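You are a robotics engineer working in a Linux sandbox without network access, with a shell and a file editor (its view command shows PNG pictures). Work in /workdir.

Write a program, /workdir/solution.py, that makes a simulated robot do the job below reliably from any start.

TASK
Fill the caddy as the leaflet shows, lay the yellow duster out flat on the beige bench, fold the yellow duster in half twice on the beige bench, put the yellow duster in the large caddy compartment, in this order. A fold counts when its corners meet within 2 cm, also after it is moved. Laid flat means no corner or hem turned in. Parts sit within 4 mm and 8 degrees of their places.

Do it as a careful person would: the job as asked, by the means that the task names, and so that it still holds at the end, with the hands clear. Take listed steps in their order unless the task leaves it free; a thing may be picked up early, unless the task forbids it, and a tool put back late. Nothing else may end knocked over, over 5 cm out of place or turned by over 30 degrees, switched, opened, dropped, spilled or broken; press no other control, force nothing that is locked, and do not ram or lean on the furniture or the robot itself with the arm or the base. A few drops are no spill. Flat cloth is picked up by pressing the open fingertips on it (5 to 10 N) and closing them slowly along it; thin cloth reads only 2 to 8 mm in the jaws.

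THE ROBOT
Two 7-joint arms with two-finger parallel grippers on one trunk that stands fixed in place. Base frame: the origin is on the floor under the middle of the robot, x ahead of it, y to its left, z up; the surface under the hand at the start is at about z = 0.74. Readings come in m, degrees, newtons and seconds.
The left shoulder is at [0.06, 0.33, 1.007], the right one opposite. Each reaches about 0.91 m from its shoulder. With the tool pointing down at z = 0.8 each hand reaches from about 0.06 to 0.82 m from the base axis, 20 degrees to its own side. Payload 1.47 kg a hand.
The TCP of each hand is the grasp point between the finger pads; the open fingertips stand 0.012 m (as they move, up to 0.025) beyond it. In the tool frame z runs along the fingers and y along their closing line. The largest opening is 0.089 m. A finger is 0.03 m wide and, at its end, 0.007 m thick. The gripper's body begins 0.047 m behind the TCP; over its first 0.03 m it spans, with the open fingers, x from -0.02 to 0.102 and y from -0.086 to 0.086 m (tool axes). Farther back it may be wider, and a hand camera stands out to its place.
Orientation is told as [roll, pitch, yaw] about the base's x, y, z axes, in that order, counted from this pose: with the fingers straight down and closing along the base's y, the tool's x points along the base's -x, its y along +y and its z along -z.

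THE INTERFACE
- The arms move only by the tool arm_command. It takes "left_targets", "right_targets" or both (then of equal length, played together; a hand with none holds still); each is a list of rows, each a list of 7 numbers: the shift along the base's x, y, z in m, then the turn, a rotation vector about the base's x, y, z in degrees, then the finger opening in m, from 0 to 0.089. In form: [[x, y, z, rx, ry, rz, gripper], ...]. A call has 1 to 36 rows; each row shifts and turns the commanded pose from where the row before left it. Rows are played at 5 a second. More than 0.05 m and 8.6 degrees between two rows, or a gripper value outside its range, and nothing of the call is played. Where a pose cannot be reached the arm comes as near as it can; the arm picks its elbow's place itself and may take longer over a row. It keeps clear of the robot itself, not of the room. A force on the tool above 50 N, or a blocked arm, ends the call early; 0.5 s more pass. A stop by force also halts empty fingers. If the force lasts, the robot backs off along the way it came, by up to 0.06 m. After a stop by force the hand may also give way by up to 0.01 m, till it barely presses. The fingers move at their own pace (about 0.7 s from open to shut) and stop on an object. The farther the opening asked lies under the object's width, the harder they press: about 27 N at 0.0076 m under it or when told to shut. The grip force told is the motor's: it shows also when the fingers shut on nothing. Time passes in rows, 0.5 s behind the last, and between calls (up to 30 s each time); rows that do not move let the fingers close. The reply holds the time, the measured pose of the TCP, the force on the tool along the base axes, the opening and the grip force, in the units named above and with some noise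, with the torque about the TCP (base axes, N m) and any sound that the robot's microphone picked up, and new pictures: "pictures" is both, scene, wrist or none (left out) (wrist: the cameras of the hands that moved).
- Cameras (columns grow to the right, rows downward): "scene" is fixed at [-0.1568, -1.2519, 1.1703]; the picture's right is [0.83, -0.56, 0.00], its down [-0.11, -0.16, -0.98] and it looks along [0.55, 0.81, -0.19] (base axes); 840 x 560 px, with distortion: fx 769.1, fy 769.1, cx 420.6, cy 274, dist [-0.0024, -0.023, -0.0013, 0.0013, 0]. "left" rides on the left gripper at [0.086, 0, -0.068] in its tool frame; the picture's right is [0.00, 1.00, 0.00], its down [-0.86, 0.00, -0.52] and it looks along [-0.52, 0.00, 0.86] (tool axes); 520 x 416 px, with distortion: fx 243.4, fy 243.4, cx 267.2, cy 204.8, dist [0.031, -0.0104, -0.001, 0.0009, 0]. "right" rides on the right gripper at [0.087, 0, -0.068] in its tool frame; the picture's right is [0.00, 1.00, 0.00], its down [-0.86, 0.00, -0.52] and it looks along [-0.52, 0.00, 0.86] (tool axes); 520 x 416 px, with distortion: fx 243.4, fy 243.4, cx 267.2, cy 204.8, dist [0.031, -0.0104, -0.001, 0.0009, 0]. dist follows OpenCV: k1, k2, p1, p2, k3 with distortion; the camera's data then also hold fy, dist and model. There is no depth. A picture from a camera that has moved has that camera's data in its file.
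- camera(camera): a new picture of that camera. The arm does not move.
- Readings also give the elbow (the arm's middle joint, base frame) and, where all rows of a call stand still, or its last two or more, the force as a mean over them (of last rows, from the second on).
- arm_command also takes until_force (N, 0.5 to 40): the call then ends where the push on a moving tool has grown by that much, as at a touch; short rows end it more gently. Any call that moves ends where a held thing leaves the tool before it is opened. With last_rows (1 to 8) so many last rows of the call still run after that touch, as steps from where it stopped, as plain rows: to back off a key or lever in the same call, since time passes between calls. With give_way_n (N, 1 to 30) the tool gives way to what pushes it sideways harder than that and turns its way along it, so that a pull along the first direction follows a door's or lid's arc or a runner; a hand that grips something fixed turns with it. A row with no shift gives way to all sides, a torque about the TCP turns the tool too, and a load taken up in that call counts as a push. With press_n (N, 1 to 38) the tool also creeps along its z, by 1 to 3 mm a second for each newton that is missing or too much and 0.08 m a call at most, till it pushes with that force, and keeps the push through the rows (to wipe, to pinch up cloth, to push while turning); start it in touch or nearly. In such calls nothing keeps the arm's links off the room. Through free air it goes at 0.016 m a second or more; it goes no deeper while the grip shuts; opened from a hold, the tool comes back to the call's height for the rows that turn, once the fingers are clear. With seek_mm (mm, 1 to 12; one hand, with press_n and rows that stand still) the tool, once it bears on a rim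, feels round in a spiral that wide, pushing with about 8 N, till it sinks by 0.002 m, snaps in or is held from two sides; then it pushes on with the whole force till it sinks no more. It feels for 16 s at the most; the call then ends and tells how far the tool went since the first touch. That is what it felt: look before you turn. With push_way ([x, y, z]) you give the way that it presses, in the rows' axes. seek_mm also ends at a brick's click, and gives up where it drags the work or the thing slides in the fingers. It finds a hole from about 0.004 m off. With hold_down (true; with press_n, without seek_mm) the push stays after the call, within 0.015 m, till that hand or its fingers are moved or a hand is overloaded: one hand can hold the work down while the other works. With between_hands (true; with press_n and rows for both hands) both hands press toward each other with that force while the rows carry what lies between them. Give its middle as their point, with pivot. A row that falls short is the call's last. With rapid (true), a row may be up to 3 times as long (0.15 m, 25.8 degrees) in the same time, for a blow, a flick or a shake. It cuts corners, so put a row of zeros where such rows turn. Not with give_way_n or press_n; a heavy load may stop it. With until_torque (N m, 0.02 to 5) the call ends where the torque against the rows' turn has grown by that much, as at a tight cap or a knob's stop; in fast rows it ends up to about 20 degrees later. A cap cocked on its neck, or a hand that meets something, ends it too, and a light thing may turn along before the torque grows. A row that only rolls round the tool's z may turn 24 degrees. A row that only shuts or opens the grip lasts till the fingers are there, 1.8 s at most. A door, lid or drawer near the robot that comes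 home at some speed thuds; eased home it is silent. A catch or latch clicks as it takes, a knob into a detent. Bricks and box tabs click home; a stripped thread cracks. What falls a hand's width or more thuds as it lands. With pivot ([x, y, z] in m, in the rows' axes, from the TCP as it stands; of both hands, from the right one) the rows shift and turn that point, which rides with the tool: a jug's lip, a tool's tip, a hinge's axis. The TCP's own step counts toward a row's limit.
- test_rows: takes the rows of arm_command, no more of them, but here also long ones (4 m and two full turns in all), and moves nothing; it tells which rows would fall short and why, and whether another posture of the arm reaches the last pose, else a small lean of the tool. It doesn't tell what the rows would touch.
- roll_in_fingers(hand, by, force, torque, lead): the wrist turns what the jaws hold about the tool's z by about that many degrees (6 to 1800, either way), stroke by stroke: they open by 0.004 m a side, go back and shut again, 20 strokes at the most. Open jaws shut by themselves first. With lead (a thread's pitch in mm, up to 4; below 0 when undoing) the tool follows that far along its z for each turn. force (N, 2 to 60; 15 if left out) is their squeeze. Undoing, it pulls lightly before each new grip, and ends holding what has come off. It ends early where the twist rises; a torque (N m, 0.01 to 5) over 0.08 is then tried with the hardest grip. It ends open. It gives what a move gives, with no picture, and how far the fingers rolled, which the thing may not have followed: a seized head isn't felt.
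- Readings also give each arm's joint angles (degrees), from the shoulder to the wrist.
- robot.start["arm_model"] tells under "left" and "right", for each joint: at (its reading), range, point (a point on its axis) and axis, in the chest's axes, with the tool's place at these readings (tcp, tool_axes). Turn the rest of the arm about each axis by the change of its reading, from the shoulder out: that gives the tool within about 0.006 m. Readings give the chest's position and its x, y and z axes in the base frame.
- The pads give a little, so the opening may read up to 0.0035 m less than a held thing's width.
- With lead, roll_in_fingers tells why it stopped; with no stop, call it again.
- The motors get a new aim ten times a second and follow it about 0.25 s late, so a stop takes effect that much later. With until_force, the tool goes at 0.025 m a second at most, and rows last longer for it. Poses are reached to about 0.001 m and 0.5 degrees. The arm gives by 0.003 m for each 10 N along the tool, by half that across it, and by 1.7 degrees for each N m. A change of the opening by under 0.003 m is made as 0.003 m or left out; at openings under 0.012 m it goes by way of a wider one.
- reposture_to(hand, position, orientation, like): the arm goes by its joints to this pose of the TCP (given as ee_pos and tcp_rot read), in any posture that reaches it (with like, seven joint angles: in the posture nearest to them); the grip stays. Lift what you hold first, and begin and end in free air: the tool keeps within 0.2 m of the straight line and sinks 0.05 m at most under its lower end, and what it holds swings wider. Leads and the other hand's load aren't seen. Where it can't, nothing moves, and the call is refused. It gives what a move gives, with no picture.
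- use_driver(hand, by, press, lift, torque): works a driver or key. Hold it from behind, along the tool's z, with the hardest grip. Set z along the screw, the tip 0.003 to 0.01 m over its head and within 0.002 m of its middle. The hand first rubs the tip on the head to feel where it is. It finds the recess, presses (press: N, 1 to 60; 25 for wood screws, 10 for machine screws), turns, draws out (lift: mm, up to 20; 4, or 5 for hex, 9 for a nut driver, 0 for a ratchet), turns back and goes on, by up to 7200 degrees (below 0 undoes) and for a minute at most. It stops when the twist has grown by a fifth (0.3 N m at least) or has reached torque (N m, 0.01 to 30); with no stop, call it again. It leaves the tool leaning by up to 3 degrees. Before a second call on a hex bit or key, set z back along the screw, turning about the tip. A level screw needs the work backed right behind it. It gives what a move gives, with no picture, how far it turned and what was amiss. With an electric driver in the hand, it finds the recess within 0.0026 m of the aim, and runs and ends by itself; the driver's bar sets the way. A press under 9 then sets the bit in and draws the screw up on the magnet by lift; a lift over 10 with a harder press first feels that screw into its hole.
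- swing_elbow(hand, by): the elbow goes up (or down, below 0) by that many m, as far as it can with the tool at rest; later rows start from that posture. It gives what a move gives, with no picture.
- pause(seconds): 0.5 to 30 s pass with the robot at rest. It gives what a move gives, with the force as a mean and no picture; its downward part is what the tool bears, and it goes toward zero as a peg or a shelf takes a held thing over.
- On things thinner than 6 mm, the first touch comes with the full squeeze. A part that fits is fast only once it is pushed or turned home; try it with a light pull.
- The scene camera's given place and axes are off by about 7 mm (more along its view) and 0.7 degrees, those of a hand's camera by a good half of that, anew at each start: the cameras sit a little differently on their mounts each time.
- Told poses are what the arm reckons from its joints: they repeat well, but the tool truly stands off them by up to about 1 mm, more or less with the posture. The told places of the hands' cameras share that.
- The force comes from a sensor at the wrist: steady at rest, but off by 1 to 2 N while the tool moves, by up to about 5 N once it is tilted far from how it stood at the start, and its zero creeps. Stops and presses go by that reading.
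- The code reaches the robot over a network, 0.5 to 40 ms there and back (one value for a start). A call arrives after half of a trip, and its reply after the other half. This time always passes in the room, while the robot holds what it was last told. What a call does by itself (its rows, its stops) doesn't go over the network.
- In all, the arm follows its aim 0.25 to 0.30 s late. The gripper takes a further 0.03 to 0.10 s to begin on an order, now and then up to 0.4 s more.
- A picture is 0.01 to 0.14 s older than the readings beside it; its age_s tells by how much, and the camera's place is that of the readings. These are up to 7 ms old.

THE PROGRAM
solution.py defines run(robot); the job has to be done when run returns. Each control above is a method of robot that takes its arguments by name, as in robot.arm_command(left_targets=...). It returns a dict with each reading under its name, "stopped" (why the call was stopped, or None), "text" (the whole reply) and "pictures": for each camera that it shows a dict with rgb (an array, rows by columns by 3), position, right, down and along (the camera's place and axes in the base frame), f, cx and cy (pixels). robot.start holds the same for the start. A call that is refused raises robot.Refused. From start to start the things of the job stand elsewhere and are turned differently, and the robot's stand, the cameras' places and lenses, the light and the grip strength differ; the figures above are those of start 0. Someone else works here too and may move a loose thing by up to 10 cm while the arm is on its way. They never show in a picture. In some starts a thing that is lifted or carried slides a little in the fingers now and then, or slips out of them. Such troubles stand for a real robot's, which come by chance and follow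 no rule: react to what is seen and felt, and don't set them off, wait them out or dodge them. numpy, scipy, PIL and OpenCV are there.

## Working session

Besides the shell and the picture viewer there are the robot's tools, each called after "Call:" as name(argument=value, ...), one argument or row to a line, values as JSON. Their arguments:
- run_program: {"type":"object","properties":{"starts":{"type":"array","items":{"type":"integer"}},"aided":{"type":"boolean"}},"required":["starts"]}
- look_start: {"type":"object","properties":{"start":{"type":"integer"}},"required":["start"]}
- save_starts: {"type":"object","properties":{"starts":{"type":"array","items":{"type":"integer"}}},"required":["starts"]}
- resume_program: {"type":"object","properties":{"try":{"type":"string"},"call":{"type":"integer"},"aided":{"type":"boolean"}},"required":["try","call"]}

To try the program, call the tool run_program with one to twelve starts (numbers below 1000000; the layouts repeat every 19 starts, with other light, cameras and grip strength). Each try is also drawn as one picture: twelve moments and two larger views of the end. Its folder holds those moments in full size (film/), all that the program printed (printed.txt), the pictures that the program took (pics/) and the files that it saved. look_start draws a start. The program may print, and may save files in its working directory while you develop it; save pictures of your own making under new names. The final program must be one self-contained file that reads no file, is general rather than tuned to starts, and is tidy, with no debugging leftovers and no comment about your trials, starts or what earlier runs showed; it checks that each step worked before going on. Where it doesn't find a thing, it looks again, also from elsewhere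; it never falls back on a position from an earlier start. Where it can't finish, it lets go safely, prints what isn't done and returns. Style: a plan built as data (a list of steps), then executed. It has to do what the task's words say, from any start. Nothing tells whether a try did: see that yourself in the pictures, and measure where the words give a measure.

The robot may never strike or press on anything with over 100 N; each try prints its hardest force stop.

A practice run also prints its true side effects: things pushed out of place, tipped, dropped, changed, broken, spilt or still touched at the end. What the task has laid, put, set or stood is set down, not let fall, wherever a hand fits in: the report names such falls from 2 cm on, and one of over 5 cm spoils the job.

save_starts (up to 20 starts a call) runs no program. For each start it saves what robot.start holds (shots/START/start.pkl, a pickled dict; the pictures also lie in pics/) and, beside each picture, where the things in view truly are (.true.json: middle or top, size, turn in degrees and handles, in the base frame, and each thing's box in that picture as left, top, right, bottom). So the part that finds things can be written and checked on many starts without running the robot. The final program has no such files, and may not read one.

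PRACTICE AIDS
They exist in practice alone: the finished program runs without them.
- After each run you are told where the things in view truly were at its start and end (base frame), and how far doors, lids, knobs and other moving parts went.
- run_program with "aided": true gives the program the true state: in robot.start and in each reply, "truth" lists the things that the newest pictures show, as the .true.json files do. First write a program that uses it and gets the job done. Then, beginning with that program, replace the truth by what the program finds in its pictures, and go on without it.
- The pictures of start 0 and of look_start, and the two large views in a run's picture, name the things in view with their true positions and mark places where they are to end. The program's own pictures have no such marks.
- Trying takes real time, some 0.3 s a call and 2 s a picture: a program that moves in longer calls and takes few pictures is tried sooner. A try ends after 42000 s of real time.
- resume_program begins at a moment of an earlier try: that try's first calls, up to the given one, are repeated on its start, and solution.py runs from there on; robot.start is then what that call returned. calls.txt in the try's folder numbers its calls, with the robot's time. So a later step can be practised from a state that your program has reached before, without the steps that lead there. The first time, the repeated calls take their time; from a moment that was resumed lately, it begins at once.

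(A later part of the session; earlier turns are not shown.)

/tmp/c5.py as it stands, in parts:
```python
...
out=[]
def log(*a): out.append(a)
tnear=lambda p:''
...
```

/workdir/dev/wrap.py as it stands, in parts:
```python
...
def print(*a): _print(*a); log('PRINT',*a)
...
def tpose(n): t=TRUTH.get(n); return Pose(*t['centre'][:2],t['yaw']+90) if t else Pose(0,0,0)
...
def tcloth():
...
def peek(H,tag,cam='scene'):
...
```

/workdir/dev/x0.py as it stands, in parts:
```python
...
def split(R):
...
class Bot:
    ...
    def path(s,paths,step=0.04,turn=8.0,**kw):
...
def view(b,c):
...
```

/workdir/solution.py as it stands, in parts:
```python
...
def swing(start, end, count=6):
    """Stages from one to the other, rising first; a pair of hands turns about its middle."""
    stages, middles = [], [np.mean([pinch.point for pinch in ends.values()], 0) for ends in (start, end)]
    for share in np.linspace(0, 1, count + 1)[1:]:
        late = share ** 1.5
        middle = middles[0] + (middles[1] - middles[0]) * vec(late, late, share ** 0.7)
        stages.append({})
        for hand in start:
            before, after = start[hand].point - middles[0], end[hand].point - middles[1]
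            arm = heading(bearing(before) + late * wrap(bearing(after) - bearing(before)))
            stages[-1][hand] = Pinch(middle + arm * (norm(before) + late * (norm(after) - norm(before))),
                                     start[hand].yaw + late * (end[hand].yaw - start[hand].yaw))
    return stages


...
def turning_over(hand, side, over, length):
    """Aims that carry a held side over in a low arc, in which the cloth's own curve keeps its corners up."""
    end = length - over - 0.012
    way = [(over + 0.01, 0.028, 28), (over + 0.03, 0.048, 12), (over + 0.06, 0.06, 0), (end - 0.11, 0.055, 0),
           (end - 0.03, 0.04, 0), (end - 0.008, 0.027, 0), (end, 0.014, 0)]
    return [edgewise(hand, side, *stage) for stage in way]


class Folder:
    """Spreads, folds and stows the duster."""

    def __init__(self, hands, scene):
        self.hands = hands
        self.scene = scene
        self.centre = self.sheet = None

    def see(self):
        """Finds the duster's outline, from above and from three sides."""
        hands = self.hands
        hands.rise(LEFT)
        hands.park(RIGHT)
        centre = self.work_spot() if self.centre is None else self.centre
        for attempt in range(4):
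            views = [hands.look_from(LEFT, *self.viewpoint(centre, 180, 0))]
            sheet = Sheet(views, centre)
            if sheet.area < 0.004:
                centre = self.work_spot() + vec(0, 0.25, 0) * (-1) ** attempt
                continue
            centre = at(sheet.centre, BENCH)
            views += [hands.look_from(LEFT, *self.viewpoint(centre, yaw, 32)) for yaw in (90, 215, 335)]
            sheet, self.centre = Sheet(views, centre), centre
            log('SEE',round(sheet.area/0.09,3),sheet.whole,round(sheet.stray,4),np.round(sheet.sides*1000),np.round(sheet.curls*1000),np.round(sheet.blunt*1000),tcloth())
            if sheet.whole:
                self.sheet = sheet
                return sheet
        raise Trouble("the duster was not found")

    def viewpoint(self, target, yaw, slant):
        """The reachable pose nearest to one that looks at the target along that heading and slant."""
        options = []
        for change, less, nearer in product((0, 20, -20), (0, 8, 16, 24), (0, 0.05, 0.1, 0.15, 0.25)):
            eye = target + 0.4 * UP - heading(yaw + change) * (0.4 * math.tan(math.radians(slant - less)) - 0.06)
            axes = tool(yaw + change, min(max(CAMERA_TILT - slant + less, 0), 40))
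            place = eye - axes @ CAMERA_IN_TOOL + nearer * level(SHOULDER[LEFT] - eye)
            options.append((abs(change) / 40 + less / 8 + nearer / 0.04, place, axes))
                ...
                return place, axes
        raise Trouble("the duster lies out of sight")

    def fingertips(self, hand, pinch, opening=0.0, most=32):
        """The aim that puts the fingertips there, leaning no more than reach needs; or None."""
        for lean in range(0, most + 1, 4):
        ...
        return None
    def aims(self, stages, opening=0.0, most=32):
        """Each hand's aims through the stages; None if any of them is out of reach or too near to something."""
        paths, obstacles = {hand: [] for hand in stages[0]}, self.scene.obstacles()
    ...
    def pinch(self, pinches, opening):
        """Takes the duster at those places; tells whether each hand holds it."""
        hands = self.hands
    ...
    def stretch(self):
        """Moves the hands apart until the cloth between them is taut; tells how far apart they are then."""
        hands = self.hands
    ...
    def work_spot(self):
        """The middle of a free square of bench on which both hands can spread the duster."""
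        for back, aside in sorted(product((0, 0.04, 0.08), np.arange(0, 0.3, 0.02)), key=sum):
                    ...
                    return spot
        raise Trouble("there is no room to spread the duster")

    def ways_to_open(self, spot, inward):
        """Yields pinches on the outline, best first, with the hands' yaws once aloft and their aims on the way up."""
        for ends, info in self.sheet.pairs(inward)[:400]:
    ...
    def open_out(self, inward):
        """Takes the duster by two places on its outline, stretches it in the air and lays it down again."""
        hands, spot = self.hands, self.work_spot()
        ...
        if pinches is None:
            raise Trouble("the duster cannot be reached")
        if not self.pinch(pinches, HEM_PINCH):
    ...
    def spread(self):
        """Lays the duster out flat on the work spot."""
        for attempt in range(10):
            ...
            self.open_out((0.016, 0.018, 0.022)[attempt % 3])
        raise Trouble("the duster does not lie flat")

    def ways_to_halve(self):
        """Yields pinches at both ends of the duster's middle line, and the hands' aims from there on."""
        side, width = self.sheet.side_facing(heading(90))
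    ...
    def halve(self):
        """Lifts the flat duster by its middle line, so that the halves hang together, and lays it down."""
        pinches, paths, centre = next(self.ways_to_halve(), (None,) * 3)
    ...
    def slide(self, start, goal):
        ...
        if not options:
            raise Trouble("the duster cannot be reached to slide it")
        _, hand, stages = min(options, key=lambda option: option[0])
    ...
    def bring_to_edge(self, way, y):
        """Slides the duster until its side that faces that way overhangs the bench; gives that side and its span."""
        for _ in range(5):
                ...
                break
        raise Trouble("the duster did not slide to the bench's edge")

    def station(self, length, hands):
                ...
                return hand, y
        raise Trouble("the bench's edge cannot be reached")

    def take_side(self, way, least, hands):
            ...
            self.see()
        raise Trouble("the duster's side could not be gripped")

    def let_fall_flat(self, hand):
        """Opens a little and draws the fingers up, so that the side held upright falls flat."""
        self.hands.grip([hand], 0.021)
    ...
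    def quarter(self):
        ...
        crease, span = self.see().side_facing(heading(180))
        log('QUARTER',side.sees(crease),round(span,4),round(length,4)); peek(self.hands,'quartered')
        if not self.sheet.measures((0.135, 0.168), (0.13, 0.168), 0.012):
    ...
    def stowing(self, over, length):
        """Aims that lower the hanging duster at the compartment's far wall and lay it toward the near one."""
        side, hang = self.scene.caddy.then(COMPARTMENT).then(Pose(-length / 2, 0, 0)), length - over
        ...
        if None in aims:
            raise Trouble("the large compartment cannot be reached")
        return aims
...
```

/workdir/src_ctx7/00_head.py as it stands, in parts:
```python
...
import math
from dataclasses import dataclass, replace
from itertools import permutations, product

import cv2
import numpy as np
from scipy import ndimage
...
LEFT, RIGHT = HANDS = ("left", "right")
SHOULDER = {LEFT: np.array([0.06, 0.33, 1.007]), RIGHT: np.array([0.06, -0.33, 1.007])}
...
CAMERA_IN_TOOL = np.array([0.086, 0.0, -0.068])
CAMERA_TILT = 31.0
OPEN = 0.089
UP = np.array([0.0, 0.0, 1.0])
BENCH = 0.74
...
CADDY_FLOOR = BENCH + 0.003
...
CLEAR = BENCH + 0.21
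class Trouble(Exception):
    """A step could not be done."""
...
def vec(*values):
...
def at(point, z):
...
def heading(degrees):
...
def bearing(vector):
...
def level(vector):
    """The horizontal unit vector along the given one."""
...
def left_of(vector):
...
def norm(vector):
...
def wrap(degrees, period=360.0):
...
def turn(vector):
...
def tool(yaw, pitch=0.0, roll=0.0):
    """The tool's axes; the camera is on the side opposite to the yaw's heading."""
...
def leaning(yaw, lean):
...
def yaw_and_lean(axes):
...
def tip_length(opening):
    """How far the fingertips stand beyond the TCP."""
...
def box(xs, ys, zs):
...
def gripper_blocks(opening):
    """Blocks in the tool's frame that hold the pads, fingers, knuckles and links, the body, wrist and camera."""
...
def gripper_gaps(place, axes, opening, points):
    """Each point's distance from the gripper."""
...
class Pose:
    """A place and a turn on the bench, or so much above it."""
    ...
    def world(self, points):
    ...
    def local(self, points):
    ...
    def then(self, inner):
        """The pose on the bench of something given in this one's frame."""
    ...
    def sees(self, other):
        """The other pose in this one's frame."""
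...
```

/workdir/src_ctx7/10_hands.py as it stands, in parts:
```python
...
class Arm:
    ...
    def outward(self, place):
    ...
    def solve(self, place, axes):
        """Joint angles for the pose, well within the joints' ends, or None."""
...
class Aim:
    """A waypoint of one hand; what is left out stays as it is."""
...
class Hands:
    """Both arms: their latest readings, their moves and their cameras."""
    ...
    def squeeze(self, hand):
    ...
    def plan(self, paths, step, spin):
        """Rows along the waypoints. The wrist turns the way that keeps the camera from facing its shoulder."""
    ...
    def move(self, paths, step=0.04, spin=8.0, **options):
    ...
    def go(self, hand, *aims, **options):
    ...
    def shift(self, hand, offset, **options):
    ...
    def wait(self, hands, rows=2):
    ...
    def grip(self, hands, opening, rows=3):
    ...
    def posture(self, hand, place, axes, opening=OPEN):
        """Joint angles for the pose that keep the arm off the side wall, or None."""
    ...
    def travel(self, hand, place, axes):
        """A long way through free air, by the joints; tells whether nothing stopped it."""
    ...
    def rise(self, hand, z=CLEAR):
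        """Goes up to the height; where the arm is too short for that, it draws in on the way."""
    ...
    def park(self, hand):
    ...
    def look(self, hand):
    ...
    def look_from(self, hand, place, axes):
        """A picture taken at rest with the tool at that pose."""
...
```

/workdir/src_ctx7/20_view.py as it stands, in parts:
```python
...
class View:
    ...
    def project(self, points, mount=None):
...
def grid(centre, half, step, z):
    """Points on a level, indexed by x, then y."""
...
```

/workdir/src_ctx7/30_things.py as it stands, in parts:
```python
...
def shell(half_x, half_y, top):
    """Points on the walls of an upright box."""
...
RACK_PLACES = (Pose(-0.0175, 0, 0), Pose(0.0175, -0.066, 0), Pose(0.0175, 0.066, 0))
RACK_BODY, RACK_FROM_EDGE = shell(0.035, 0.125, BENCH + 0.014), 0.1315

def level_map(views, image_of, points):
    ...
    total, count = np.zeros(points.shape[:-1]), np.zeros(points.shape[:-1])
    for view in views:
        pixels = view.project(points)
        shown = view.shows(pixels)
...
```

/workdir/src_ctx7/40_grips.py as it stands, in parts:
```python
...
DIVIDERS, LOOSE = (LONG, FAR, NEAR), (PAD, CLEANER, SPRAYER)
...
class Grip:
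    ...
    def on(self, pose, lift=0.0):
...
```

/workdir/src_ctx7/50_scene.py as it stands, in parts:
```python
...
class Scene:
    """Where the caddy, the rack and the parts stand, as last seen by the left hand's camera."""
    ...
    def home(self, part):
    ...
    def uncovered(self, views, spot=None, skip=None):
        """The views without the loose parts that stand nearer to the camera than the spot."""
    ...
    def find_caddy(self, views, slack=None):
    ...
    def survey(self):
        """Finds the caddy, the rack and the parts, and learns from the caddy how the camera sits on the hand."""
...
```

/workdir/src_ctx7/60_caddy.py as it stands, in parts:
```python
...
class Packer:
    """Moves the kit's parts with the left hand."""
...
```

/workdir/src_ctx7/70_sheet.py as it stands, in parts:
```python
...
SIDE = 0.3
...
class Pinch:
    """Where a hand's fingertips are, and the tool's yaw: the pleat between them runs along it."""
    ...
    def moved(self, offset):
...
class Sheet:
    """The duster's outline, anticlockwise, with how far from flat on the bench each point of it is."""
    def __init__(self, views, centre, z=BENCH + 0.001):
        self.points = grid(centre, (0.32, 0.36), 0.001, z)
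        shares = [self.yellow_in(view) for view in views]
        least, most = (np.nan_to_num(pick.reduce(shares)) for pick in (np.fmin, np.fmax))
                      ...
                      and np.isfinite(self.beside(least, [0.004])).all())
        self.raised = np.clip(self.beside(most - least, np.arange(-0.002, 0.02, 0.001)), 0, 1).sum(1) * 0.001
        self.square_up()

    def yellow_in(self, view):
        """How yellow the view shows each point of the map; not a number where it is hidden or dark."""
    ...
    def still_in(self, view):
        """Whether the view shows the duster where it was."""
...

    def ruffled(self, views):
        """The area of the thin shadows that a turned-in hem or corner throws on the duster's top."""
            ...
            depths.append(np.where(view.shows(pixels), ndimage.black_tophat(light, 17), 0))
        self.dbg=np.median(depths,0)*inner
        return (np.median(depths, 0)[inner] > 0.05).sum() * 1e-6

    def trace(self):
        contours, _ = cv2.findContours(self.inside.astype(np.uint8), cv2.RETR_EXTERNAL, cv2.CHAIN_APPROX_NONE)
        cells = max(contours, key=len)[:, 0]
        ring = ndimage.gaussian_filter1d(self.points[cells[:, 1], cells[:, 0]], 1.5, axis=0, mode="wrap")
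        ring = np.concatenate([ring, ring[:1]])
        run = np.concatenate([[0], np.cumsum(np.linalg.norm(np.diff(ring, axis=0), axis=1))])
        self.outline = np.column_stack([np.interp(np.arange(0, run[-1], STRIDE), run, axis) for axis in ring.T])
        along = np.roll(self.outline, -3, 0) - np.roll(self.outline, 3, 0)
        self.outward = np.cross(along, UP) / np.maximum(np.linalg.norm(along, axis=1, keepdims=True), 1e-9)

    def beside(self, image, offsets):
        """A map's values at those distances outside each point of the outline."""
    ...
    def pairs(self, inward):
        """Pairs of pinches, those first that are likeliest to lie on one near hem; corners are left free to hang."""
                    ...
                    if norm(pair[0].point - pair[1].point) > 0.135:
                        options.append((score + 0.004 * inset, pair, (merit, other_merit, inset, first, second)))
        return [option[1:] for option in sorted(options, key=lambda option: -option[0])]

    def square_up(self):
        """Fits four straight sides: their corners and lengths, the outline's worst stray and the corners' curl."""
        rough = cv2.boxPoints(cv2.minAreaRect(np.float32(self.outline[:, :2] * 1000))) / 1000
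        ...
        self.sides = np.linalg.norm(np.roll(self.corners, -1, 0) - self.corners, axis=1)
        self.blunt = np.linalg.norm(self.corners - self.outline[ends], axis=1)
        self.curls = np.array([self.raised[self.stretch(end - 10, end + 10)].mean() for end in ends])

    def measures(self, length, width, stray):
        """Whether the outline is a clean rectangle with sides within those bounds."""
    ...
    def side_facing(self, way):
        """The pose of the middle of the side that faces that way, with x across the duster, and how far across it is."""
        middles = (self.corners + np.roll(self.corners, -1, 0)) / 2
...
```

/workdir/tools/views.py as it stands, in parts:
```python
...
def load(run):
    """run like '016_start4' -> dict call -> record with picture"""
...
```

```bash
cd /workdir && python - <<'EOF'
import re
p='src/70_sheet.py'; s=open(p).read()
s=s.replace('''        self.points = grid(centre, (0.32, 0.36), 0.001, z)
''','''        self.views, self.points = views, grid(centre, (0.32, 0.36), 0.001, z)
''')
s=s.replace('''        self.raised = np.clip(self.beside(most - least, np.arange(-0.002, 0.02, 0.001)), 0, 1).sum(1) * 0.001
        self.square_up()
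''','''        self.raised = np.clip(self.beside(most - least, np.arange(-0.002, 0.02, 0.001)), 0, 1).sum(1) * 0.001
        self.disputed = self.points[most - least > 0.5]
        self.square_up()
''')
s=s.replace('''    def ruffled(self, views):''','''    def ruffled(self):''').replace('''        for view in views:
            pixels = view.project(self.points + UP * 0.005)''','''        for view in self.views:
            pixels = view.project(self.points + UP * 0.005)''').replace('''        self.dbg=np.median(depths,0)*inner
''','')
s=s.replace('''        return (np.median(depths, 0)[inner] > 0.05).sum() * 1e-6
''','''        return (np.median(depths, 0)[inner] > 0.05).sum() * 1e-6

    def curled(self):
        """The largest area about a corner on which the views disagree, as they do where it stands up."""
        return max((np.linalg.norm(self.disputed - corner, axis=1) < 0.03).sum() for corner in self.corners) * 1e-6

    def innermost(self):
        """Points on the duster, those first that lie farthest from its outline."""
        depths = ndimage.distance_transform_edt(self.inside)[::15, ::15]
        return self.points[::15, ::15][depths > 15][np.argsort(-depths[depths > 15])]
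''')
s=s.replace('''                        options.append((score + 0.004 * inset, pair, (merit, other_merit, inset, first, second)))
        return [option[1:] for option in sorted(options, key=lambda option: -option[0])]
''','''                        options.append((score + 0.004 * inset, pair))
        return [pair for _, pair in sorted(options, key=lambda option: -option[0])]
''')
s=s.replace('''        """Fits four straight sides: their corners and lengths, the outline's worst stray and the corners' curl."""''','''        """Fits four straight sides: their corners and lengths, the outline's worst stray and its bluntest corner."""''')
s=s.replace('''        self.blunt = np.linalg.norm(self.corners - self.outline[ends], axis=1)
        self.curls = np.array([self.raised[self.stretch(end - 10, end + 10)].mean() for end in ends])
''','''        self.blunt = np.linalg.norm(self.corners - self.outline[ends], axis=1).max()
''')
s=s.replace('''        """The pose of the middle of the side that faces that way, with x across the duster, and how far across it is."""''','''        """The pose of the middle of the side that faces that way, with x across the duster, and the span across."""''')
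open(p,'w').write(s)

p='src/30_things.py'; s=open(p).read()
s=s.replace('''RACK_BODY, RACK_FROM_EDGE = shell(0.035, 0.125, BENCH + 0.014), 0.1315''','''RACK_BODY, RACK_FROM_EDGE = grid((0, 0), (0.035, 0.125), 0.005, BENCH + 0.014)[::2, ::2].reshape(-1, 3), 0.1315''')
open(p,'w').write(s)
EOF
cat > src/80_duster.py <<'EOF'


# ---------------------------------------------------------------- handling the duster

HEM_PINCH, FOLD_PINCH = 0.04, 0.05
HANGING = 0.273
OVERHANG = 0.025
COMPARTMENT = Pose(0, 0.054, 0)

# Ways to lay hanging cloth, as (x, height): first from the bench's edge, then from where the hands end.
LAY_OPEN = ((0.08, 0.298), (-0.03, 0.29), (-0.03, 0.2), (0.1, 0.17)), ((-0.09, 0.08), (0.0, 0.005))
LAY_HALVED = ((0.06, 0.16), (-0.025, 0.155), (-0.025, 0.1), (0.06, 0.085)), ((-0.06, 0.055), (0.0, 0.005))
BRUSH_HEM = (), ((0.0, 0.006), (0.07, 0.006), (0.06, 0.06))


def swing(start, end, count=6):
    """Stages from one to the other, rising first; a pair of hands turns about its middle."""
    stages, middles = [], [np.mean([pinch.point for pinch in ends.values()], 0) for ends in (start, end)]
    for share in np.linspace(0, 1, count + 1)[1:]:
        late = share ** 1.5
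        middle = middles[0] + (middles[1] - middles[0]) * vec(late, late, share ** 0.7)
        stages.append({})
        for hand in start:
            before, after = start[hand].point - middles[0], end[hand].point - middles[1]
            arm = heading(bearing(before) + late * wrap(bearing(after) - bearing(before)))
            stages[-1][hand] = Pinch(middle + arm * (norm(before) + late * (norm(after) - norm(before))),
                                     start[hand].yaw + late * (end[hand].yaw - start[hand].yaw))
    return stages


def edgewise(side, x, height, tilt, opening=0.0):
    """The left hand's aim with the nearer pad's front edge at x of the side's frame and the fingers tilted along x."""
    ahead = heading(side.yaw)
    lean = turn(-left_of(ahead) * tilt)
    axes = lean @ tool(side.yaw + 90)
    middle = side.world((x, 0, BENCH + height)) + lean @ ahead * max(opening, 0.004) / 2
    return Aim(middle - axes[:, 2] * tip_length(opening), axes, opening)


def scooping(side, over):
    """Aims that bring one finger under a side that overhangs the bench so far, and those that shut the other on it."""
    way = [(-0.012, 0.09, 30), (-0.008, 0.003, 30), (0.012, -0.031, 30), (over - 0.006, -0.012, 33),
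           (over - 0.004, 0.004, 38), (over + 0.002, 0.009, 40)]
    return ([edgewise(side, *stage, OPEN) for stage in way],
            [edgewise(side, over + 0.002, 0.01, 40, opening)
             for opening in (0.07, 0.055, 0.04, 0.028, 0.016, 0.006, 0, 0, 0)])


def turning_over(side, over, length):
    """Aims that carry a held side over in a low arc, in which the cloth's own curve keeps its corners up."""
    end = length - over - 0.012
    way = [(over + 0.01, 0.028, 28), (over + 0.03, 0.048, 12), (over + 0.06, 0.06, 0), (end - 0.11, 0.055, 0),
           (end - 0.03, 0.04, 0), (end - 0.008, 0.027, 0), (end, 0.014, 0)]
    return [edgewise(side, *stage) for stage in way]


class Folder:
    """Spreads, folds and stows the duster."""

    def __init__(self, hands, scene):
        self.hands = hands
        self.scene = scene
        self.centre = self.sheet = None
        self.rounds = 0

    def see(self):
        """Finds the duster's outline, from above and from three sides."""
        hands, spot = self.hands, self.work_spot()
        hands.rise(LEFT)
        hands.park(RIGHT)
        places = [spot, spot - vec(0, 0.25, 0), at(self.scene.caddy.then(COMPARTMENT).centre, BENCH), spot]
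        for centre in places if self.centre is None else [self.centre, *places]:
            for _ in range(2):
                views = [hands.look_from(LEFT, *self.viewpoint(centre, 180, 0))]
                sheet = Sheet(views, centre)
                if sheet.area < 0.004:
                    break
                centre = at(sheet.centre, BENCH)
                views += [hands.look_from(LEFT, *self.viewpoint(centre, yaw, 32)) for yaw in (90, 215, 335)]
                sheet = Sheet(views, centre)
                if sheet.area >= 0.004 and sheet.whole:
                    log('SEE',round(sheet.area/0.09,3),round(sheet.stray,4),np.round(sheet.sides*1000),'curl',round(sheet.curled()*1e6),'blunt',round(sheet.blunt*1000,1),'ruf',round(sheet.ruffled()*1e6),tcloth())  #DEV
                    self.sheet, self.centre = sheet, centre
                    return sheet
        raise Trouble("the duster was not found")

    def viewpoint(self, target, yaw, slant):
        """The reachable pose nearest to one that looks at the target along that heading and slant."""
        options = []
        for change, less, nearer in product((0, 20, -20), (0, 8, 16, 24), (0, 0.05, 0.1, 0.15, 0.25)):
            eye = target + 0.4 * UP - heading(yaw + change) * (0.4 * math.tan(math.radians(slant - less)) - 0.06)
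            axes = tool(yaw + change, min(max(CAMERA_TILT - slant + less, 0), 40))
            place = eye - axes @ CAMERA_IN_TOOL + nearer * level(SHOULDER[LEFT] - eye)
            options.append((abs(change) / 40 + less / 8 + nearer / 0.04, place, axes))
        for _, place, axes in sorted(options, key=lambda option: option[0]):
            if self.hands.posture(LEFT, place, axes) is not None:
                return place, axes
        raise Trouble("the duster lies out of sight")

    def fingertips(self, hand, pinch, opening=0.0, most=32):
        """The aim that puts the fingertips there, leaning no more than reach needs; or None."""
        for lean in range(0, most + 1, 4):
            axes = leaning(pinch.yaw, -left_of(level(pinch.point - SHOULDER[hand])) * lean)
            place = pinch.point - axes[:, 2] * tip_length(opening) + UP * abs(axes[2, 1]) * (opening / 2 + 0.004)
            if self.hands.posture(hand, place, axes, opening) is not None:
                return Aim(place, axes)
        return None

    def aims(self, stages, opening=0.0, most=32):
        """Each hand's aims through the stages; None if any of them is out of reach or too near to something."""
        paths, obstacles = {hand: [] for hand in stages[0]}, self.scene.obstacles()
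        body = np.concatenate([box(*block) for block in gripper_blocks(opening)])
        for stage in stages:
            for hand, pinch in stage.items():
                aim = self.fingertips(hand, pinch, opening, most)
                if aim is None or gripper_gaps(aim.place, aim.axes, opening, obstacles).min() < 0.008:
                    return None
                paths[hand].append(aim)
            for one, other in permutations([path[-1] for path in paths.values()], 2):
                if gripper_gaps(one.place, one.axes, opening, body @ other.axes.T + other.place).min() < 0.004:
                    return None
        return paths

    def laying(self, end, way):
        """The stages of a way that draws hanging cloth over the bench's edge, which combs it straight, to its end."""
        edge = self.scene.edge - next(iter(end.values())).point[0]
        return [{hand: pinch.moved(vec(start + x, 0, height)) for hand, pinch in end.items()}
                for start, curve in zip((edge, 0.0), way) for x, height in curve]

    def pinch(self, pinches, opening):
        """Takes the duster at those places; tells whether each hand holds it."""
        hands = self.hands
        low = {hand: Aim(pinch.point + UP * (0.0045 + tip_length(opening)), tool(pinch.yaw))
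               for hand, pinch in pinches.items()}
        middle = np.mean([pinch.point for pinch in pinches.values()], 0)
        for hand, pinch in pinches.items():
            apart = level(pinch.point - middle) * max(0.12 - norm(pinch.point - middle), 0)
            standby = self.fingertips(hand, pinch.moved(apart + UP * (CLEAR - BENCH - 0.02)))
            hands.rise(hand)
            hands.travel(hand, standby.place, standby.axes)
        if not all(self.unmoved(hand) for hand in pinches):
            return False
        hands.move({hand: [Aim(aim.place + UP * 0.07, aim.axes, opening), aim] for hand, aim in low.items()}, step=0.03)
        hands.move({hand: [Aim()] * 3 + [Aim(opening=0.0)] * 3 for hand in pinches}, press_n=7)
        log('PINCH',[hands.width(h) for h in pinches],[np.round((hands.place(h)-low[h].place)*1000,1) for h in pinches])  #DEV
        if not self.holds(pinches):
            self.release(pinches, opening)
        return self.holds(pinches)

    def unmoved(self, hand):
        return self.sheet.still_in(self.hands.look(hand))

    def holds(self, hands):
        return all(0.0012 < self.hands.width(hand) < 0.018 and self.hands.aim[hand].opening == 0 for hand in hands)

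    def release(self, hands, opening):
        self.hands.move({hand: [Aim(opening=opening)] * 3 + [Aim(self.hands.aim[hand].place + UP * 0.06)]
                         for hand in hands}, step=0.03)

    def set_down(self):
        """Lays the duster on the work spot if a hand still holds it, and frees both hands."""
        hands, spot = self.hands, self.work_spot()
        holder = next((hand for hand in HANDS if self.holds([hand])), None)
        log('SETDOWN',holder,tcloth())  #DEV
        for hand in HANDS:
            if hand != holder:
                hands.grip([hand], HEM_PINCH)
                hands.park(hand)
        if holder:
            yaw = hands.arm[holder].outward(spot) + 180
            high, *down = (self.fingertips(holder, Pinch(spot + vec(x, 0, height), yaw))
                           for x, height in ((-0.1, 0.36), (-0.1, 0.26), (0.06, 0.02)))
            hands.rise(holder, high.place[2])
            hands.travel(holder, high.place, high.axes)
            hands.go(holder, *down, step=0.025)
            self.release([holder], 0.06)
            self.centre = spot

    def fetch(self):
        """Takes the duster with one hand from wherever it lies and sets it down on the work spot."""
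        for point, hand, yaw in product(self.sheet.innermost()[:150], HANDS, range(0, 360, 45)):
            pinches = {hand: Pinch(at(point, BENCH + 0.006), yaw)}
            if self.aims([pinches], FOLD_PINCH, 0) and self.aims([{hand: pinches[hand].moved(UP * 0.19)}]):
                log('FETCH',pinches)  #DEV
                self.hands.park(RIGHT if hand == LEFT else LEFT)
                self.pinch(pinches, FOLD_PINCH)
                return self.set_down()
        raise Trouble("the duster cannot be reached")

    def stretch(self):
        """Moves the hands apart until the cloth between them is taut; tells how far apart they are then."""
        hands = self.hands
        left, right = (hands.aim[hand].place for hand in HANDS)
        way = level(left - right)
        more = way * (0.36 - norm(left - right)) / 2
        hands.move({LEFT: [Aim(left + more)], RIGHT: [Aim(right - more)]}, step=0.002, until_force=2.5)
        hands.move({hand: [Aim(hands.aim[hand].place - side * 0.002 * way)] for hand, side in zip(HANDS, (1, -1))})
        log('STRETCH',round(norm(hands.place(LEFT) - hands.place(RIGHT)),4))  #DEV
        return norm(hands.aim[LEFT].place - hands.aim[RIGHT].place)

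    def spreading(self, spot, yaws, apart, way=LAY_OPEN):
        """The stages of a way that leaves the duster on the spot, held by its far hem with the hands so far apart."""
        return self.laying({hand: Pinch(spot + vec(HANGING - SIDE / 2, side * apart / 2, 0), yaws[hand])
                            for hand, side in zip(HANDS, (1, -1))}, way)

    def work_spot(self):
        """The middle of a free square of bench on which both hands can spread the duster."""
        obstacles, yaws = self.scene.obstacles(), {LEFT: -90, RIGHT: 90}
        for back, aside in sorted(product((0, 0.04, 0.08), np.arange(0, 0.3, 0.02)), key=sum):
            spot = vec(max(self.scene.edge + 0.19, 0.5) + back, -aside, BENCH)
            if (np.abs(obstacles - spot)[:, :2].max(1).min() > SIDE / 2 + 0.04
                    and self.aims(self.spreading(spot, yaws, SIDE))
                    and self.aims(self.spreading(spot, yaws, SIDE, BRUSH_HEM), 0.06)):
                return spot
        raise Trouble("there is no room to spread the duster")

    def ways_to_open(self, spot, inward):
        """Yields pinches on the outline, best first, with the hands' yaws once aloft and their aims on the way up."""
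        for ends in self.sheet.pairs(inward)[:400]:
            for pair, flips in product((ends, ends[::-1]), product((0, 180), repeat=2)):
                axis, apart = bearing(pair[0].point - pair[1].point), norm(pair[0].point - pair[1].point)
                pinches = {hand: Pinch(one.point, one.yaw + flip) for hand, one, flip in zip(HANDS, pair, flips)}
                yaws = {hand: pinches[hand].yaw + wrap(90 - axis) + wrap(axis + facing - one.yaw)
                        for hand, one, facing in zip(HANDS, pair, (180, 0))}
                if abs(wrap(90 - axis)) < 110 and self.aims([pinches], HEM_PINCH, 0):
                    lift = self.aims(swing(pinches, self.spreading(spot, yaws, apart)[0]))
                    if lift and all(self.aims(self.spreading(spot, yaws, span)) for span in (apart, SIDE)):
                        log('PAIR',round(apart,3),round(axis),flips,tnear(pair[0].point),tnear(pair[1].point))  #DEV
                        yield pinches, yaws, lift

    def open_out(self, inward):
        """Takes the duster by two places on its outline, stretches it in the air and lays it down again."""
        hands, spot = self.hands, self.work_spot()
        pinches, yaws, lift = next(self.ways_to_open(spot, inward), (None,) * 3)
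        if pinches is None:
            return self.fetch()
        if not self.pinch(pinches, HEM_PINCH):
            return None
        self.centre = spot
        if hands.move(lift) and self.holds(HANDS):
            apart = self.stretch()
            lay, brush = (self.aims(self.spreading(spot, yaws, apart, way), opening)
                          for way, opening in ((LAY_OPEN, 0.0), (BRUSH_HEM, 0.06)))
            if lay and hands.move({hand: lay[hand][1:] for hand in HANDS}, step=0.02):
                hands.grip(HANDS, 0.06)
                return hands.move(brush, step=0.012) if brush else self.release(HANDS, 0.06)
        return self.set_down()

    def lies_flat(self, leeway):
        sheet = self.sheet
        return (sheet.measures((0.297, 0.32), (0.297, 0.32), 0.007 * leeway) and sheet.blunt < 0.0065 * leeway
                and sheet.curled() < 120e-6 * leeway ** 2 and sheet.ruffled() < 100e-6 * leeway)

    def spread(self):
        """Lays the duster out flat on the work spot."""
        self.rounds += 1
        if self.rounds > 1:
            self.set_down()
        for attempt in range(12):
            sheet = self.see()
            if self.lies_flat(1 + 0.1 * max(attempt - 4, 0)) and norm(sheet.centre - self.work_spot()) < 0.06:
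                return
            self.open_out((0.016, 0.018, 0.022)[attempt % 3])
        raise Trouble("the duster does not lie flat")

    def ways_to_halve(self):
        """Yields pinches at both ends of the duster's middle line, and the hands' aims from there on."""
        side, width = self.sheet.side_facing(heading(90))
        places, y = [side.world((x, 0, BENCH)) for x in (0.019, width - 0.019)], self.work_spot()[1]
        for most, ahead, flips in product((0, 8, 16, 24), (0, 0.04, 0.08, 0.12), product((0, 180), repeat=2)):
            middle = vec(self.scene.edge + 0.245 + ahead, y, BENCH)
            pinches, end = {}, {}
            for hand, place, sign, flip in zip(HANDS, places, (1, -1), flips):
                yaw = flip - 90 * sign
                pinches[hand] = Pinch(place, yaw + wrap(side.yaw + 90))
                end[hand] = Pinch(middle + vec(0, sign * (width / 2 - 0.019), 0), yaw)
            lay = self.laying(end, LAY_HALVED)
            paths = self.aims([pinches], FOLD_PINCH, 0) and self.aims(swing(pinches, lay[0], 4) + lay[1:], 0.0, most)
            if paths:
                log('HALVE',most,ahead,flips,pinches,end)  #DEV
                yield pinches, paths, middle - vec(SIDE / 4, 0, 0)

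    def check_fold(self, length, width):
        """Raises unless the duster is a clean rectangle with sides within those bounds and nothing turned in."""
        sheet, leeway = self.sheet, 0.002 * (self.rounds - 1)
        bounds = [(low - leeway, high + leeway) for low, high in (length, width)]
        if not sheet.measures(*bounds, 0.009 + leeway) or sheet.ruffled() > 100e-6 * self.rounds:
            raise Trouble("the duster's corners do not meet")

    def halve(self):
        """Lifts the flat duster by its middle line, so that the halves hang together, and lays it down."""
        pinches, paths, centre = next(self.ways_to_halve(), (None,) * 3)
        if pinches is None or not self.pinch(pinches, FOLD_PINCH):
            raise Trouble("the duster could not be taken by its middle")
        if not (self.hands.move(paths, step=0.017) and self.holds(HANDS)):
            raise Trouble("the duster was lost while it was folded")
        self.release(HANDS, 0.02)
        self.centre = centre
        self.see()
        peek(self.hands,'halved')  #DEV
        self.check_fold((0.29, 0.32), (0.14, 0.16))

    def reaches(self, aims):
        return all(self.hands.posture(LEFT, aim.place, aim.axes, aim.opening) is not None for aim in aims)

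    def hover(self, aim):
        """Brings the open left hand to the aim; tells whether the duster still lies as seen."""
        hands = self.hands
        hands.rise(LEFT, aim.place[2])
        hands.travel(LEFT, aim.place, aim.axes)
        hands.grip([LEFT], OPEN, 2)
        return self.unmoved(LEFT)

    def slide(self, start, goal):
        """Presses the open fingertips on the duster at one pose and drags it to another; tells whether it did."""
        hands, twist, options = self.hands, wrap(goal.yaw - start.yaw), []
        for yaw, around in product((90, -90, 0, 180), (0, 360, -360)):
            stages = [Aim(at(start.centre + share * (goal.centre - start.centre), BENCH + 0.004 + tip_length(OPEN)),
                          tool(start.yaw + yaw + share * (twist + around)), OPEN) for share in np.linspace(0, 1, 7)]
            if abs(twist + around) < 200 and self.reaches(stages):
                postures = [hands.posture(LEFT, aim.place, aim.axes) for aim in stages]
                if np.abs(np.diff(postures, axis=0)).max() < 90:
                    options.append((np.abs(postures)[:, 6].max() + 50 * (yaw % 180 == 0), stages))
        if not options:
            raise Trouble("the duster cannot be reached to slide it")
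        _, stages = min(options, key=lambda option: option[0])
        log('SLIDE',start,goal,yaw_and_lean(stages[0].axes)[0])  #DEV
        if not self.hover(replace(stages[0], place=stages[0].place + UP * 0.14)):
            return False
        hands.go(LEFT, Aim(stages[0].place + UP * 0.008), step=0.03)
        hands.move({LEFT: [Aim()] * 8}, press_n=3)
        for aim in stages:
            aim.place[2] = hands.aim[LEFT].place[2]
        hands.go(LEFT, *stages[1:], step=0.008, spin=5, press_n=3)
        hands.shift(LEFT, UP * 0.08)
        self.centre = at(goal.centre, BENCH)
        return True

    def bring_to_edge(self, way, y):
        """Slides the duster until its side that faces that way overhangs the bench; gives that side and its span."""
        for _ in range(6):
            side, length = self.sheet.side_facing(way)
            log('SIDE',side,round(length,4),round(self.scene.edge-side.x,4))  #DEV
            if abs(self.scene.edge - side.x - OVERHANG) < 0.004 and abs(side.yaw) < 3 and abs(side.y - y) < 0.02:
                return side, length
            middle, area = Pose(length / 2, 0, 0), self.sheet.area
            if self.slide(side.then(middle), Pose(self.scene.edge - OVERHANG, y, 0).then(middle)):
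                way = heading(180)
            if abs(self.see().area / area - 1) > 0.1:
                break
        raise Trouble("the duster did not slide to the bench's edge")

    def station(self, length, aside):
        """The y at which a side can be taken at the bench's edge, so far off its middle, and carried that far over."""
        for y in np.arange(0.02, -0.2, -0.02):
            side, held = (Pose(self.scene.edge - OVERHANG, y + offset, 0) for offset in (0, aside))
            room = np.linalg.norm((self.scene.obstacles() - side.world((length / 2, 0, 0)))[:, :2], axis=1).min()
            if (room > math.hypot(length / 2, SIDE / 4) + 0.025
                    and self.reaches(scooping(held, OVERHANG)[0] + turning_over(held, OVERHANG, length))):
                return y
        raise Trouble("the bench's edge cannot be reached")

    def take_side(self, way, aside, least):
        """Grips a side through all its layers, at least that thick; gives where it was held, its overhang and span."""
        hands, y = self.hands, self.station(self.sheet.side_facing(way)[1], aside)
        for _ in range(3):
            side, length = self.bring_to_edge(way, y)
            peek(self.hands,'edge')  #DEV
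            way, held, over = heading(180), side.then(Pose(0, aside, 0)), self.scene.edge - side.x
            scoop, shut = scooping(held, over)
            if self.hover(scoop[0]):
                if hands.go(LEFT, *scoop[1:3], step=0.02) and hands.go(LEFT, *scoop[3:], *shut, step=0.008):
                    log('TAKE',hands.width(LEFT),hands.squeeze(LEFT))  #DEV
                    if hands.width(LEFT) > least:
                        return held, over, length
                    hands.go(LEFT, *shut[4::-1], scoop[-1])
                hands.shift(LEFT, vec(-0.03, 0, 0.06), step=0.01)
            self.see()
        raise Trouble("the duster's side could not be gripped")

    def let_fall_flat(self):
        """Opens a little and draws the fingers up, so that the side held upright falls flat."""
        self.hands.grip([LEFT], 0.021)
        self.hands.shift(LEFT, UP * 0.05, step=0.01)

    def quarter(self):
        """Takes one end of the once folded duster, a little toward its open side, and lays it on the other."""
        held, over, length = self.take_side(heading(270), 0.014, 0.0022)
        if not (self.hands.go(LEFT, *turning_over(held, over, length), step=0.015) and self.holds([LEFT])):
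            raise Trouble("the duster was lost while it was folded")
        self.let_fall_flat()
        self.centre = held.world((0.75 * length, 0, BENCH))
        self.see()
        log('QUARTER',held.sees(self.sheet.side_facing(heading(180))[0]),round(length,4)); peek(self.hands,'quartered')  #DEV
        self.check_fold((0.138, 0.161), (0.138, 0.161))

    def stowing(self, over, length):
        """Aims that lower the hanging duster at the compartment's far wall and lay it toward the near one."""
        side, hang = self.scene.caddy.then(COMPARTMENT).then(Pose(-length / 2, 0, 0)), length - over
        way = [(0.0, hang + 0.185), (length - 0.04, hang + 0.075), (length - 0.02, hang + 0.04),
               (length + 0.018, hang + 0.014)]
        way += [(length + 0.008 - (hang + 0.002) * math.sin(angle), 0.021 + (hang - 0.021) * math.cos(angle))
                for angle in np.radians((8, 25, 45, 65, 90))]
        aims = [next((aim for aim in (edgewise(side, x, height, tilt) for tilt in range(10, 55, 3))
                      if self.reaches([aim])), None) for x, height in way]
        if any(aim is None for aim in aims):
            raise Trouble("the large compartment cannot be reached")
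        return aims

    def stow(self):
        """Takes the folded duster by its crease and lays it in the large compartment."""
        hands, scene = self.hands, self.scene
        held, over, length = self.take_side(heading(180), 0.0, 0.0036)
        lift = [edgewise(held, over + x, height, tilt)
                for x, height, tilt in ((0.01, 0.05, 35), (0.05, 0.12, 20), (0.09, 0.3, 10))]
        above = self.stowing(over, length)[0]
        if not (hands.go(LEFT, *lift, step=0.025) and hands.travel(LEFT, above.place, above.axes)):
            raise Trouble("the duster was lost on its way to the caddy")
        hands.wait([LEFT], 1)
        scene.find_caddy([hands.look(LEFT)])
        log('CADDY',scene.caddy,tpose('caddy'),hands.width(LEFT))  #DEV
        aims = self.stowing(over, length)
        if not (self.holds([LEFT]) and hands.go(LEFT, *aims[1:3], step=0.02) and hands.go(LEFT, *aims[3:], step=0.012)):
            raise Trouble("the duster could not be lowered into the caddy")
        self.let_fall_flat()
        self.check_stowed()

    def check_stowed(self):
        """Raises unless the duster lies on the large compartment's floor, with its corners still together."""
        hands, scene = self.hands, self.scene
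        self.centre = at(scene.caddy.then(COMPARTMENT).centre, BENCH)
        views = [hands.look_from(LEFT, *self.viewpoint(self.centre, yaw, 8)) for yaw in (180, 90, 250)]
        scene.find_caddy(views)
        sheet = self.sheet = Sheet(scene.uncovered(views), self.centre, CADDY_FLOOR + 0.006)
        peek(hands,'stowed'); log('STOWED',round(sheet.area/0.09,3),round(sheet.stray,4),np.round(sheet.sides*1000),'ruf',round(sheet.ruffled()*1e6),np.round(scene.caddy.then(COMPARTMENT).local(sheet.corners)[:,:2]*1000).tolist(),tcloth())  #DEV
        if sheet.area < 0.004 or np.abs(scene.caddy.then(COMPARTMENT).local(sheet.corners)[:, :2]).max() > 0.105:
            raise Trouble("the duster is not in the large compartment")
        self.check_fold((0.132, 0.166), (0.132, 0.166))
EOF
cat > src/90_plan.py <<'EOF'


# ---------------------------------------------------------------- the job

@dataclass
class Step:
    """One step of the job. Its action checks its own result; if that fails, the job goes back to the step named."""
    name: str
    action: Callable
    again_from: str = None


def make_plan(scene, packer, folder):
    spread = "lay the duster out flat"
    return [Step("find the kit", scene.survey),
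            *[Step(f"put the {part.name} in its place", partial(packer.fit, part)) for part in DIVIDERS + LOOSE],
            Step(spread, folder.spread),
            Step("fold the duster in half", folder.halve, again_from=spread),
            Step("fold the duster in half again", folder.quarter, again_from=spread),
            Step("put the duster in the large compartment", folder.stow, again_from=spread)]


def execute(plan, retries=4):
    """Works through the plan; gives the steps that are not done."""
    names, index = [step.name for step in plan], 0
    while index < len(plan):
        try:
            log('STEP',names[index])  #DEV
            plan[index].action()
            index += 1
        except Trouble as trouble:
            print(f"Could not {names[index]}: {trouble}.")
            if plan[index].again_from is None or retries == 0:
                break
            index, retries = names.index(plan[index].again_from), retries - 1
    return names[index:]


def run(robot):
    hands = Hands(robot)
    scene = Scene(hands)
    hands.park(RIGHT)
    undone = execute(make_plan(scene, Packer(hands, scene), Folder(hands, scene)))
    for hand in HANDS:
        hands.park(hand)
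    print("Not done: " + "; ".join(undone) + "." if undone else "The job is done.")
EOF
python - <<'EOF'
p='/workdir/src/00_head.py'; s=open(p).read()
s=s.replace('''from dataclasses import dataclass, replace
from itertools import permutations, product
''','''from dataclasses import dataclass, replace
from functools import partial
from itertools import permutations, product
from typing import Callable
''')
open(p,'w').write(s)
EOF
cat > dev/e.py <<'EOF'
def run(robot):
    H=Hands(robot); S=Scene(H); F=Folder(H,S)
    H.park(RIGHT)
    S.survey(); log('MOUNT',H.mount[LEFT].tolist())
    S.where={p:q for p,q in S.where.items() if q.y>S.caddy.y-0.2}
    log('SPOT',F.work_spot())
    print(execute(make_plan(S,Packer(H,S),F)[7:],1))
EOF
python - <<'EOF'
s=open('/tmp/c5.py').read()
s=s.replace("h,y=F.station(0.3,HANDS); L+=[h[0],round(y,2)]","y=F.station(0.3,0.014); L+=[round(y,2)]").replace("h2,y2=F.station(0.145,[LEFT])","y2=F.station(0.145,0)").replace("L+=[out[-1][1][0],round(out[-1][4])]","L+=[round(out[-1][3])]")
s=s.replace("    except (Trouble,StopIteration)","        L+=[all(F.fingertips(h,Pinch(c+vec(x,0,z),H.arm[h].outward(c)+180)) is not None for h in HANDS for x,z in ((-0.1,0.36),(-0.1,0.26),(0.06,0.02)))]\n        cc=at(S.caddy.then(COMPARTMENT).centre,BENCH); L+=[[np.round((F.viewpoint(cc,y,8)[0]+F.viewpoint(cc,y,8)[1]@CAMERA_IN_TOOL-cc)[:2],2).tolist() for y in (180,90,250)]]\n    except (Trouble,StopIteration)")
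open('/workdir/tools/reach.py','w').write(s)
EOF
python tools/reach.py
```

```text
0 0.38 [0.66 0.26 0.  ] [ 0.57 -0.16] (0, 0, (0, 0)) -0.1 180 -0.02 -90 [10, 10, 10, 10, 10, 10, 10, 10, 10] 15 True [[-0.0, 0.0], [0.0, 0.0], [-0.0, -0.0]] 0.6
1 0.23 [0.52 0.41 0.  ] [ 0.5 -0.1] StopIteration() 2.3
2 0.38 [0.67 0.46 0.  ] [ 0.57 -0.  ] (0, 0, (0, 0)) -0.02 180 -0.02 -90 [10, 10, 10, 10, 10, 10, 10, 10, 10] 15 True [[-0.0, 0.0], [-0.0, 0.0], [-0.0, -0.0]] 0.3
3 0.28 [0.56 0.49 1.  ] [ 0.5 -0. ] (0, 0, (0, 0)) 0.02 180 0.02 -90 [10, 10, 10, 10, 10, 10, 10, 10, 10] 15 True [[-0.0, 0.0], [-0.0, 0.0], [-0.0, -0.0]] 0.3
4 0.33 [0.62 0.35 1.  ] [ 0.52 -0.06] (0, 0, (0, 0)) 0.0 180 0.0 -90 [10, 10, 10, 10, 10, 10, 10, 10, 10] 15 True [[-0.0, 0.0], [0.0, 0.0], [-0.0, -0.0]] 0.5
5 0.43 [0.71 0.44 1.  ] [ 0.62 -0.02] (0, 0, (0, 0)) -0.04 180 -0.02 -90 [10, 10, 10, 13, 10, 10, 10, 10, 10] 15 True [[-0.0, 0.0], [-0.05, -0.01], [-0.0, -0.0]] 0.6
6 0.23 [ 0.52  0.28 -1.  ] [ 0.5  -0.22] StopIteration() 2.5
7 0.38 [0.65 0.41 1.  ] [ 0.57 -0.06] (0, 0, (0, 0)) -0.02 180 -0.02 -90 [10, 10, 10, 10, 10, 10, 10, 10, 10] 15 True [[-0.0, 0.0], [-0.1, -0.02], [-0.0, -0.0]] 0.6
8 0.43 [0.72 0.41 0.  ] [ 0.62 -0.02] (0, 0, (0, 0)) -0.04 180 -0.02 -90 [10, 10, 10, 16, 10, 10, 10, 10, 10] 15 True [[-0.0, 0.0], [-0.05, -0.01], [-0.0, -0.0]] 0.6
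9 0.28 [0.56 0.35 1.  ] [ 0.5  -0.08] StopIteration() 2.2
10 0.43 [ 0.71  0.43 -2.  ] [ 0.62 -0.02] (0, 0, (0, 0)) -0.04 180 -0.02 -90 [10, 10, 10, 13, 10, 10, 10, 10, 10] 15 True [[-0.0, 0.0], [-0.05, -0.01], [-0.0, -0.0]] 0.6
11 0.33 [0.62 0.41 0.  ] [ 0.52 -0.02] (0, 0, (0, 0)) 0.0 180 0.0 -90 [10, 10, 10, 10, 10, 10, 10, 10, 10] 15 True [[-0.0, 0.0], [0.0, 0.0], [-0.0, -0.0]] 0.4
12 0.38 [0.67 0.36 0.  ] [ 0.57 -0.06] (0, 0, (0, 0)) -0.02 180 -0.02 -90 [10, 10, 10, 10, 10, 10, 10, 10, 10] 15 True [[-0.0, 0.0], [-0.0, 0.0], [-0.0, -0.0]] 0.5
13 0.28 [0.57 0.46 0.  ] [ 0.5 -0. ] (0, 0, (0, 0)) 0.02 180 0.02 -90 [10, 10, 10, 10, 10, 10, 10, 10, 10] 15 True [[-0.0, 0.0], [0.0, 0.0], [-0.0, -0.0]] 0.3
14 0.23 [0.52 0.46 0.  ] [ 0.5  -0.06] StopIteration() 2.5
15 0.33 [0.62 0.41 0.  ] [ 0.52 -0.02] (0, 0, (0, 0)) 0.0 180 0.0 -90 [10, 10, 10, 10, 10, 10, 10, 10, 10] 15 True [[-0.0, 0.0], [0.0, 0.0], [-0.0, -0.0]] 0.4
16 0.23 [0.52 0.51 0.  ] [ 0.5 -0. ] (0, 0, (0, 0)) 0.02 180 0.02 -90 [10, 10, 10, 10, 10, 10, 10, 10, 10] 15 True [[-0.0, 0.0], [0.0, 0.0], [-0.0, -0.0]] 0.3
17 0.23 [ 0.51  0.38 -1.  ] [ 0.5  -0.16] StopIteration() 2.5
18 0.38 [0.66 0.4  2.  ] [ 0.57 -0.06] (0, 0, (0, 0)) -0.02 180 -0.02 -90 [10, 10, 10, 10, 10, 10, 10, 10, 10] 15 True [[-0.0, 0.0], [-0.05, -0.01], [-0.0, -0.0]] 0.6
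```

```bash
cd /workdir && cat > /tmp/d1.py <<'EOF'
src=open('/workdir/tools/reach.py').read().split('for s in range(19)')[0]
exec(src)
for s in (1,6,9,14,17):
    d=pickle.load(open(f'shots/{s}/start.pkl','rb')); T=layout(s)
    r=R(); r.start=d; H=Hands(r); S=Scene(H); F=Folder(H,S)
    S.caddy=tp(T['caddy']); S.rack=tp(T['long divider']).then(Pose(0.0175,0,0)); H.wall=S.rack.y+0.28
    for q in LOOSE: S.where[q]=S.home(q)
    c=F.work_spot(); print(s,c,S.edge,S.rack.y)
    for hand,sg in zip(HANDS,(1,-1)):
        for x,h in LAY_HALVED[0]:
            p=Pinch(vec(S.edge+x,c[1]+sg*0.133,BENCH+h),-90*sg)
            a=F.fingertips(hand,p); 
            o=[]
            for lean in (0,-10,-20,-30):
                axes = leaning(p.yaw, -left_of(level(p.point - SHOULDER[hand])) * lean)
                j=H.arm[hand].solve(p.point-axes[:,2]*0.025,axes); o.append(None if j is None else np.round(j).astype(int).tolist())
            if a is None: print('  ',hand,p,h,o)
            elif norm(yaw_and_lean(a.axes)[1])>1: print('  ',hand,p,h,'lean',norm(yaw_and_lean(a.axes)[1]))
EOF
python /tmp/d1.py
```

```text
1 [ 0.5  -0.1   0.74] 0.22999999999999998 0.41
   right (0.205,-0.233,90) 0.155 [None, [34, -53, 0, 164, 0, 79, 124], [34, -39, 0, 157, 0, 82, 124], [34, -27, 0, 150, 0, 87, 124]]
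   right (0.205,-0.233,90) 0.1 [None, None, [34, -33, 0, 163, 0, 70, 124], [34, -20, 0, 155, 0, 75, 124]]
6 [ 0.5  -0.22  0.74] 0.22999999999999998 0.31
   right (0.205,-0.353,90) 0.155 [None, [-9, -61, 0, 167, 0, 84, 81], [-9, -46, 0, 161, 0, 86, 81], [-9, -33, 0, 155, 0, 89, 81]]
   right (0.205,-0.353,90) 0.1 [None, None, [-9, -41, 0, 168, 0, 74, 81], [-9, -27, 0, 160, 0, 77, 81]]
   right (0.290,-0.353,90) 0.085 [None, [-6, -29, 0, 163, 0, 56, 84], [-6, -18, 0, 154, 0, 63, 84], [-6, -7, 0, 146, 0, 71, 84]]
9 [ 0.5  -0.08  0.74] 0.28 0.36
   right (0.255,-0.213,90) 0.1 [None, [31, -32, 0, 162, 0, 60, 121], [31, -20, 0, 154, 0, 67, 121], [31, -10, 0, 145, 0, 74, 121]]
14 [ 0.5  -0.06  0.74] 0.22999999999999998 0.46
   right (0.205,-0.193,90) 0.1 [None, [43, -40, 0, 167, 0, 63, 133], [43, -27, 0, 159, 0, 68, 133], [43, -15, 0, 151, 0, 74, 133]]
17 [ 0.5  -0.16  0.74] 0.22999999999999998 0.36
   right (0.205,-0.293,90) 0.155 [None, [14, -60, 0, 167, 0, 84, 104], [14, -46, 0, 160, 0, 85, 104], [14, -32, 0, 154, 0, 88, 104]]
   right (0.205,-0.293,90) 0.1 [None, None, [14, -40, 0, 167, 0, 73, 104], [14, -26, 0, 160, 0, 76, 104]]
   right (0.290,-0.293,90) 0.085 [None, [9, -29, 0, 163, 0, 56, 99], [9, -17, 0, 154, 0, 63, 99], [9, -7, 0, 145, 0, 71, 99]]
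```

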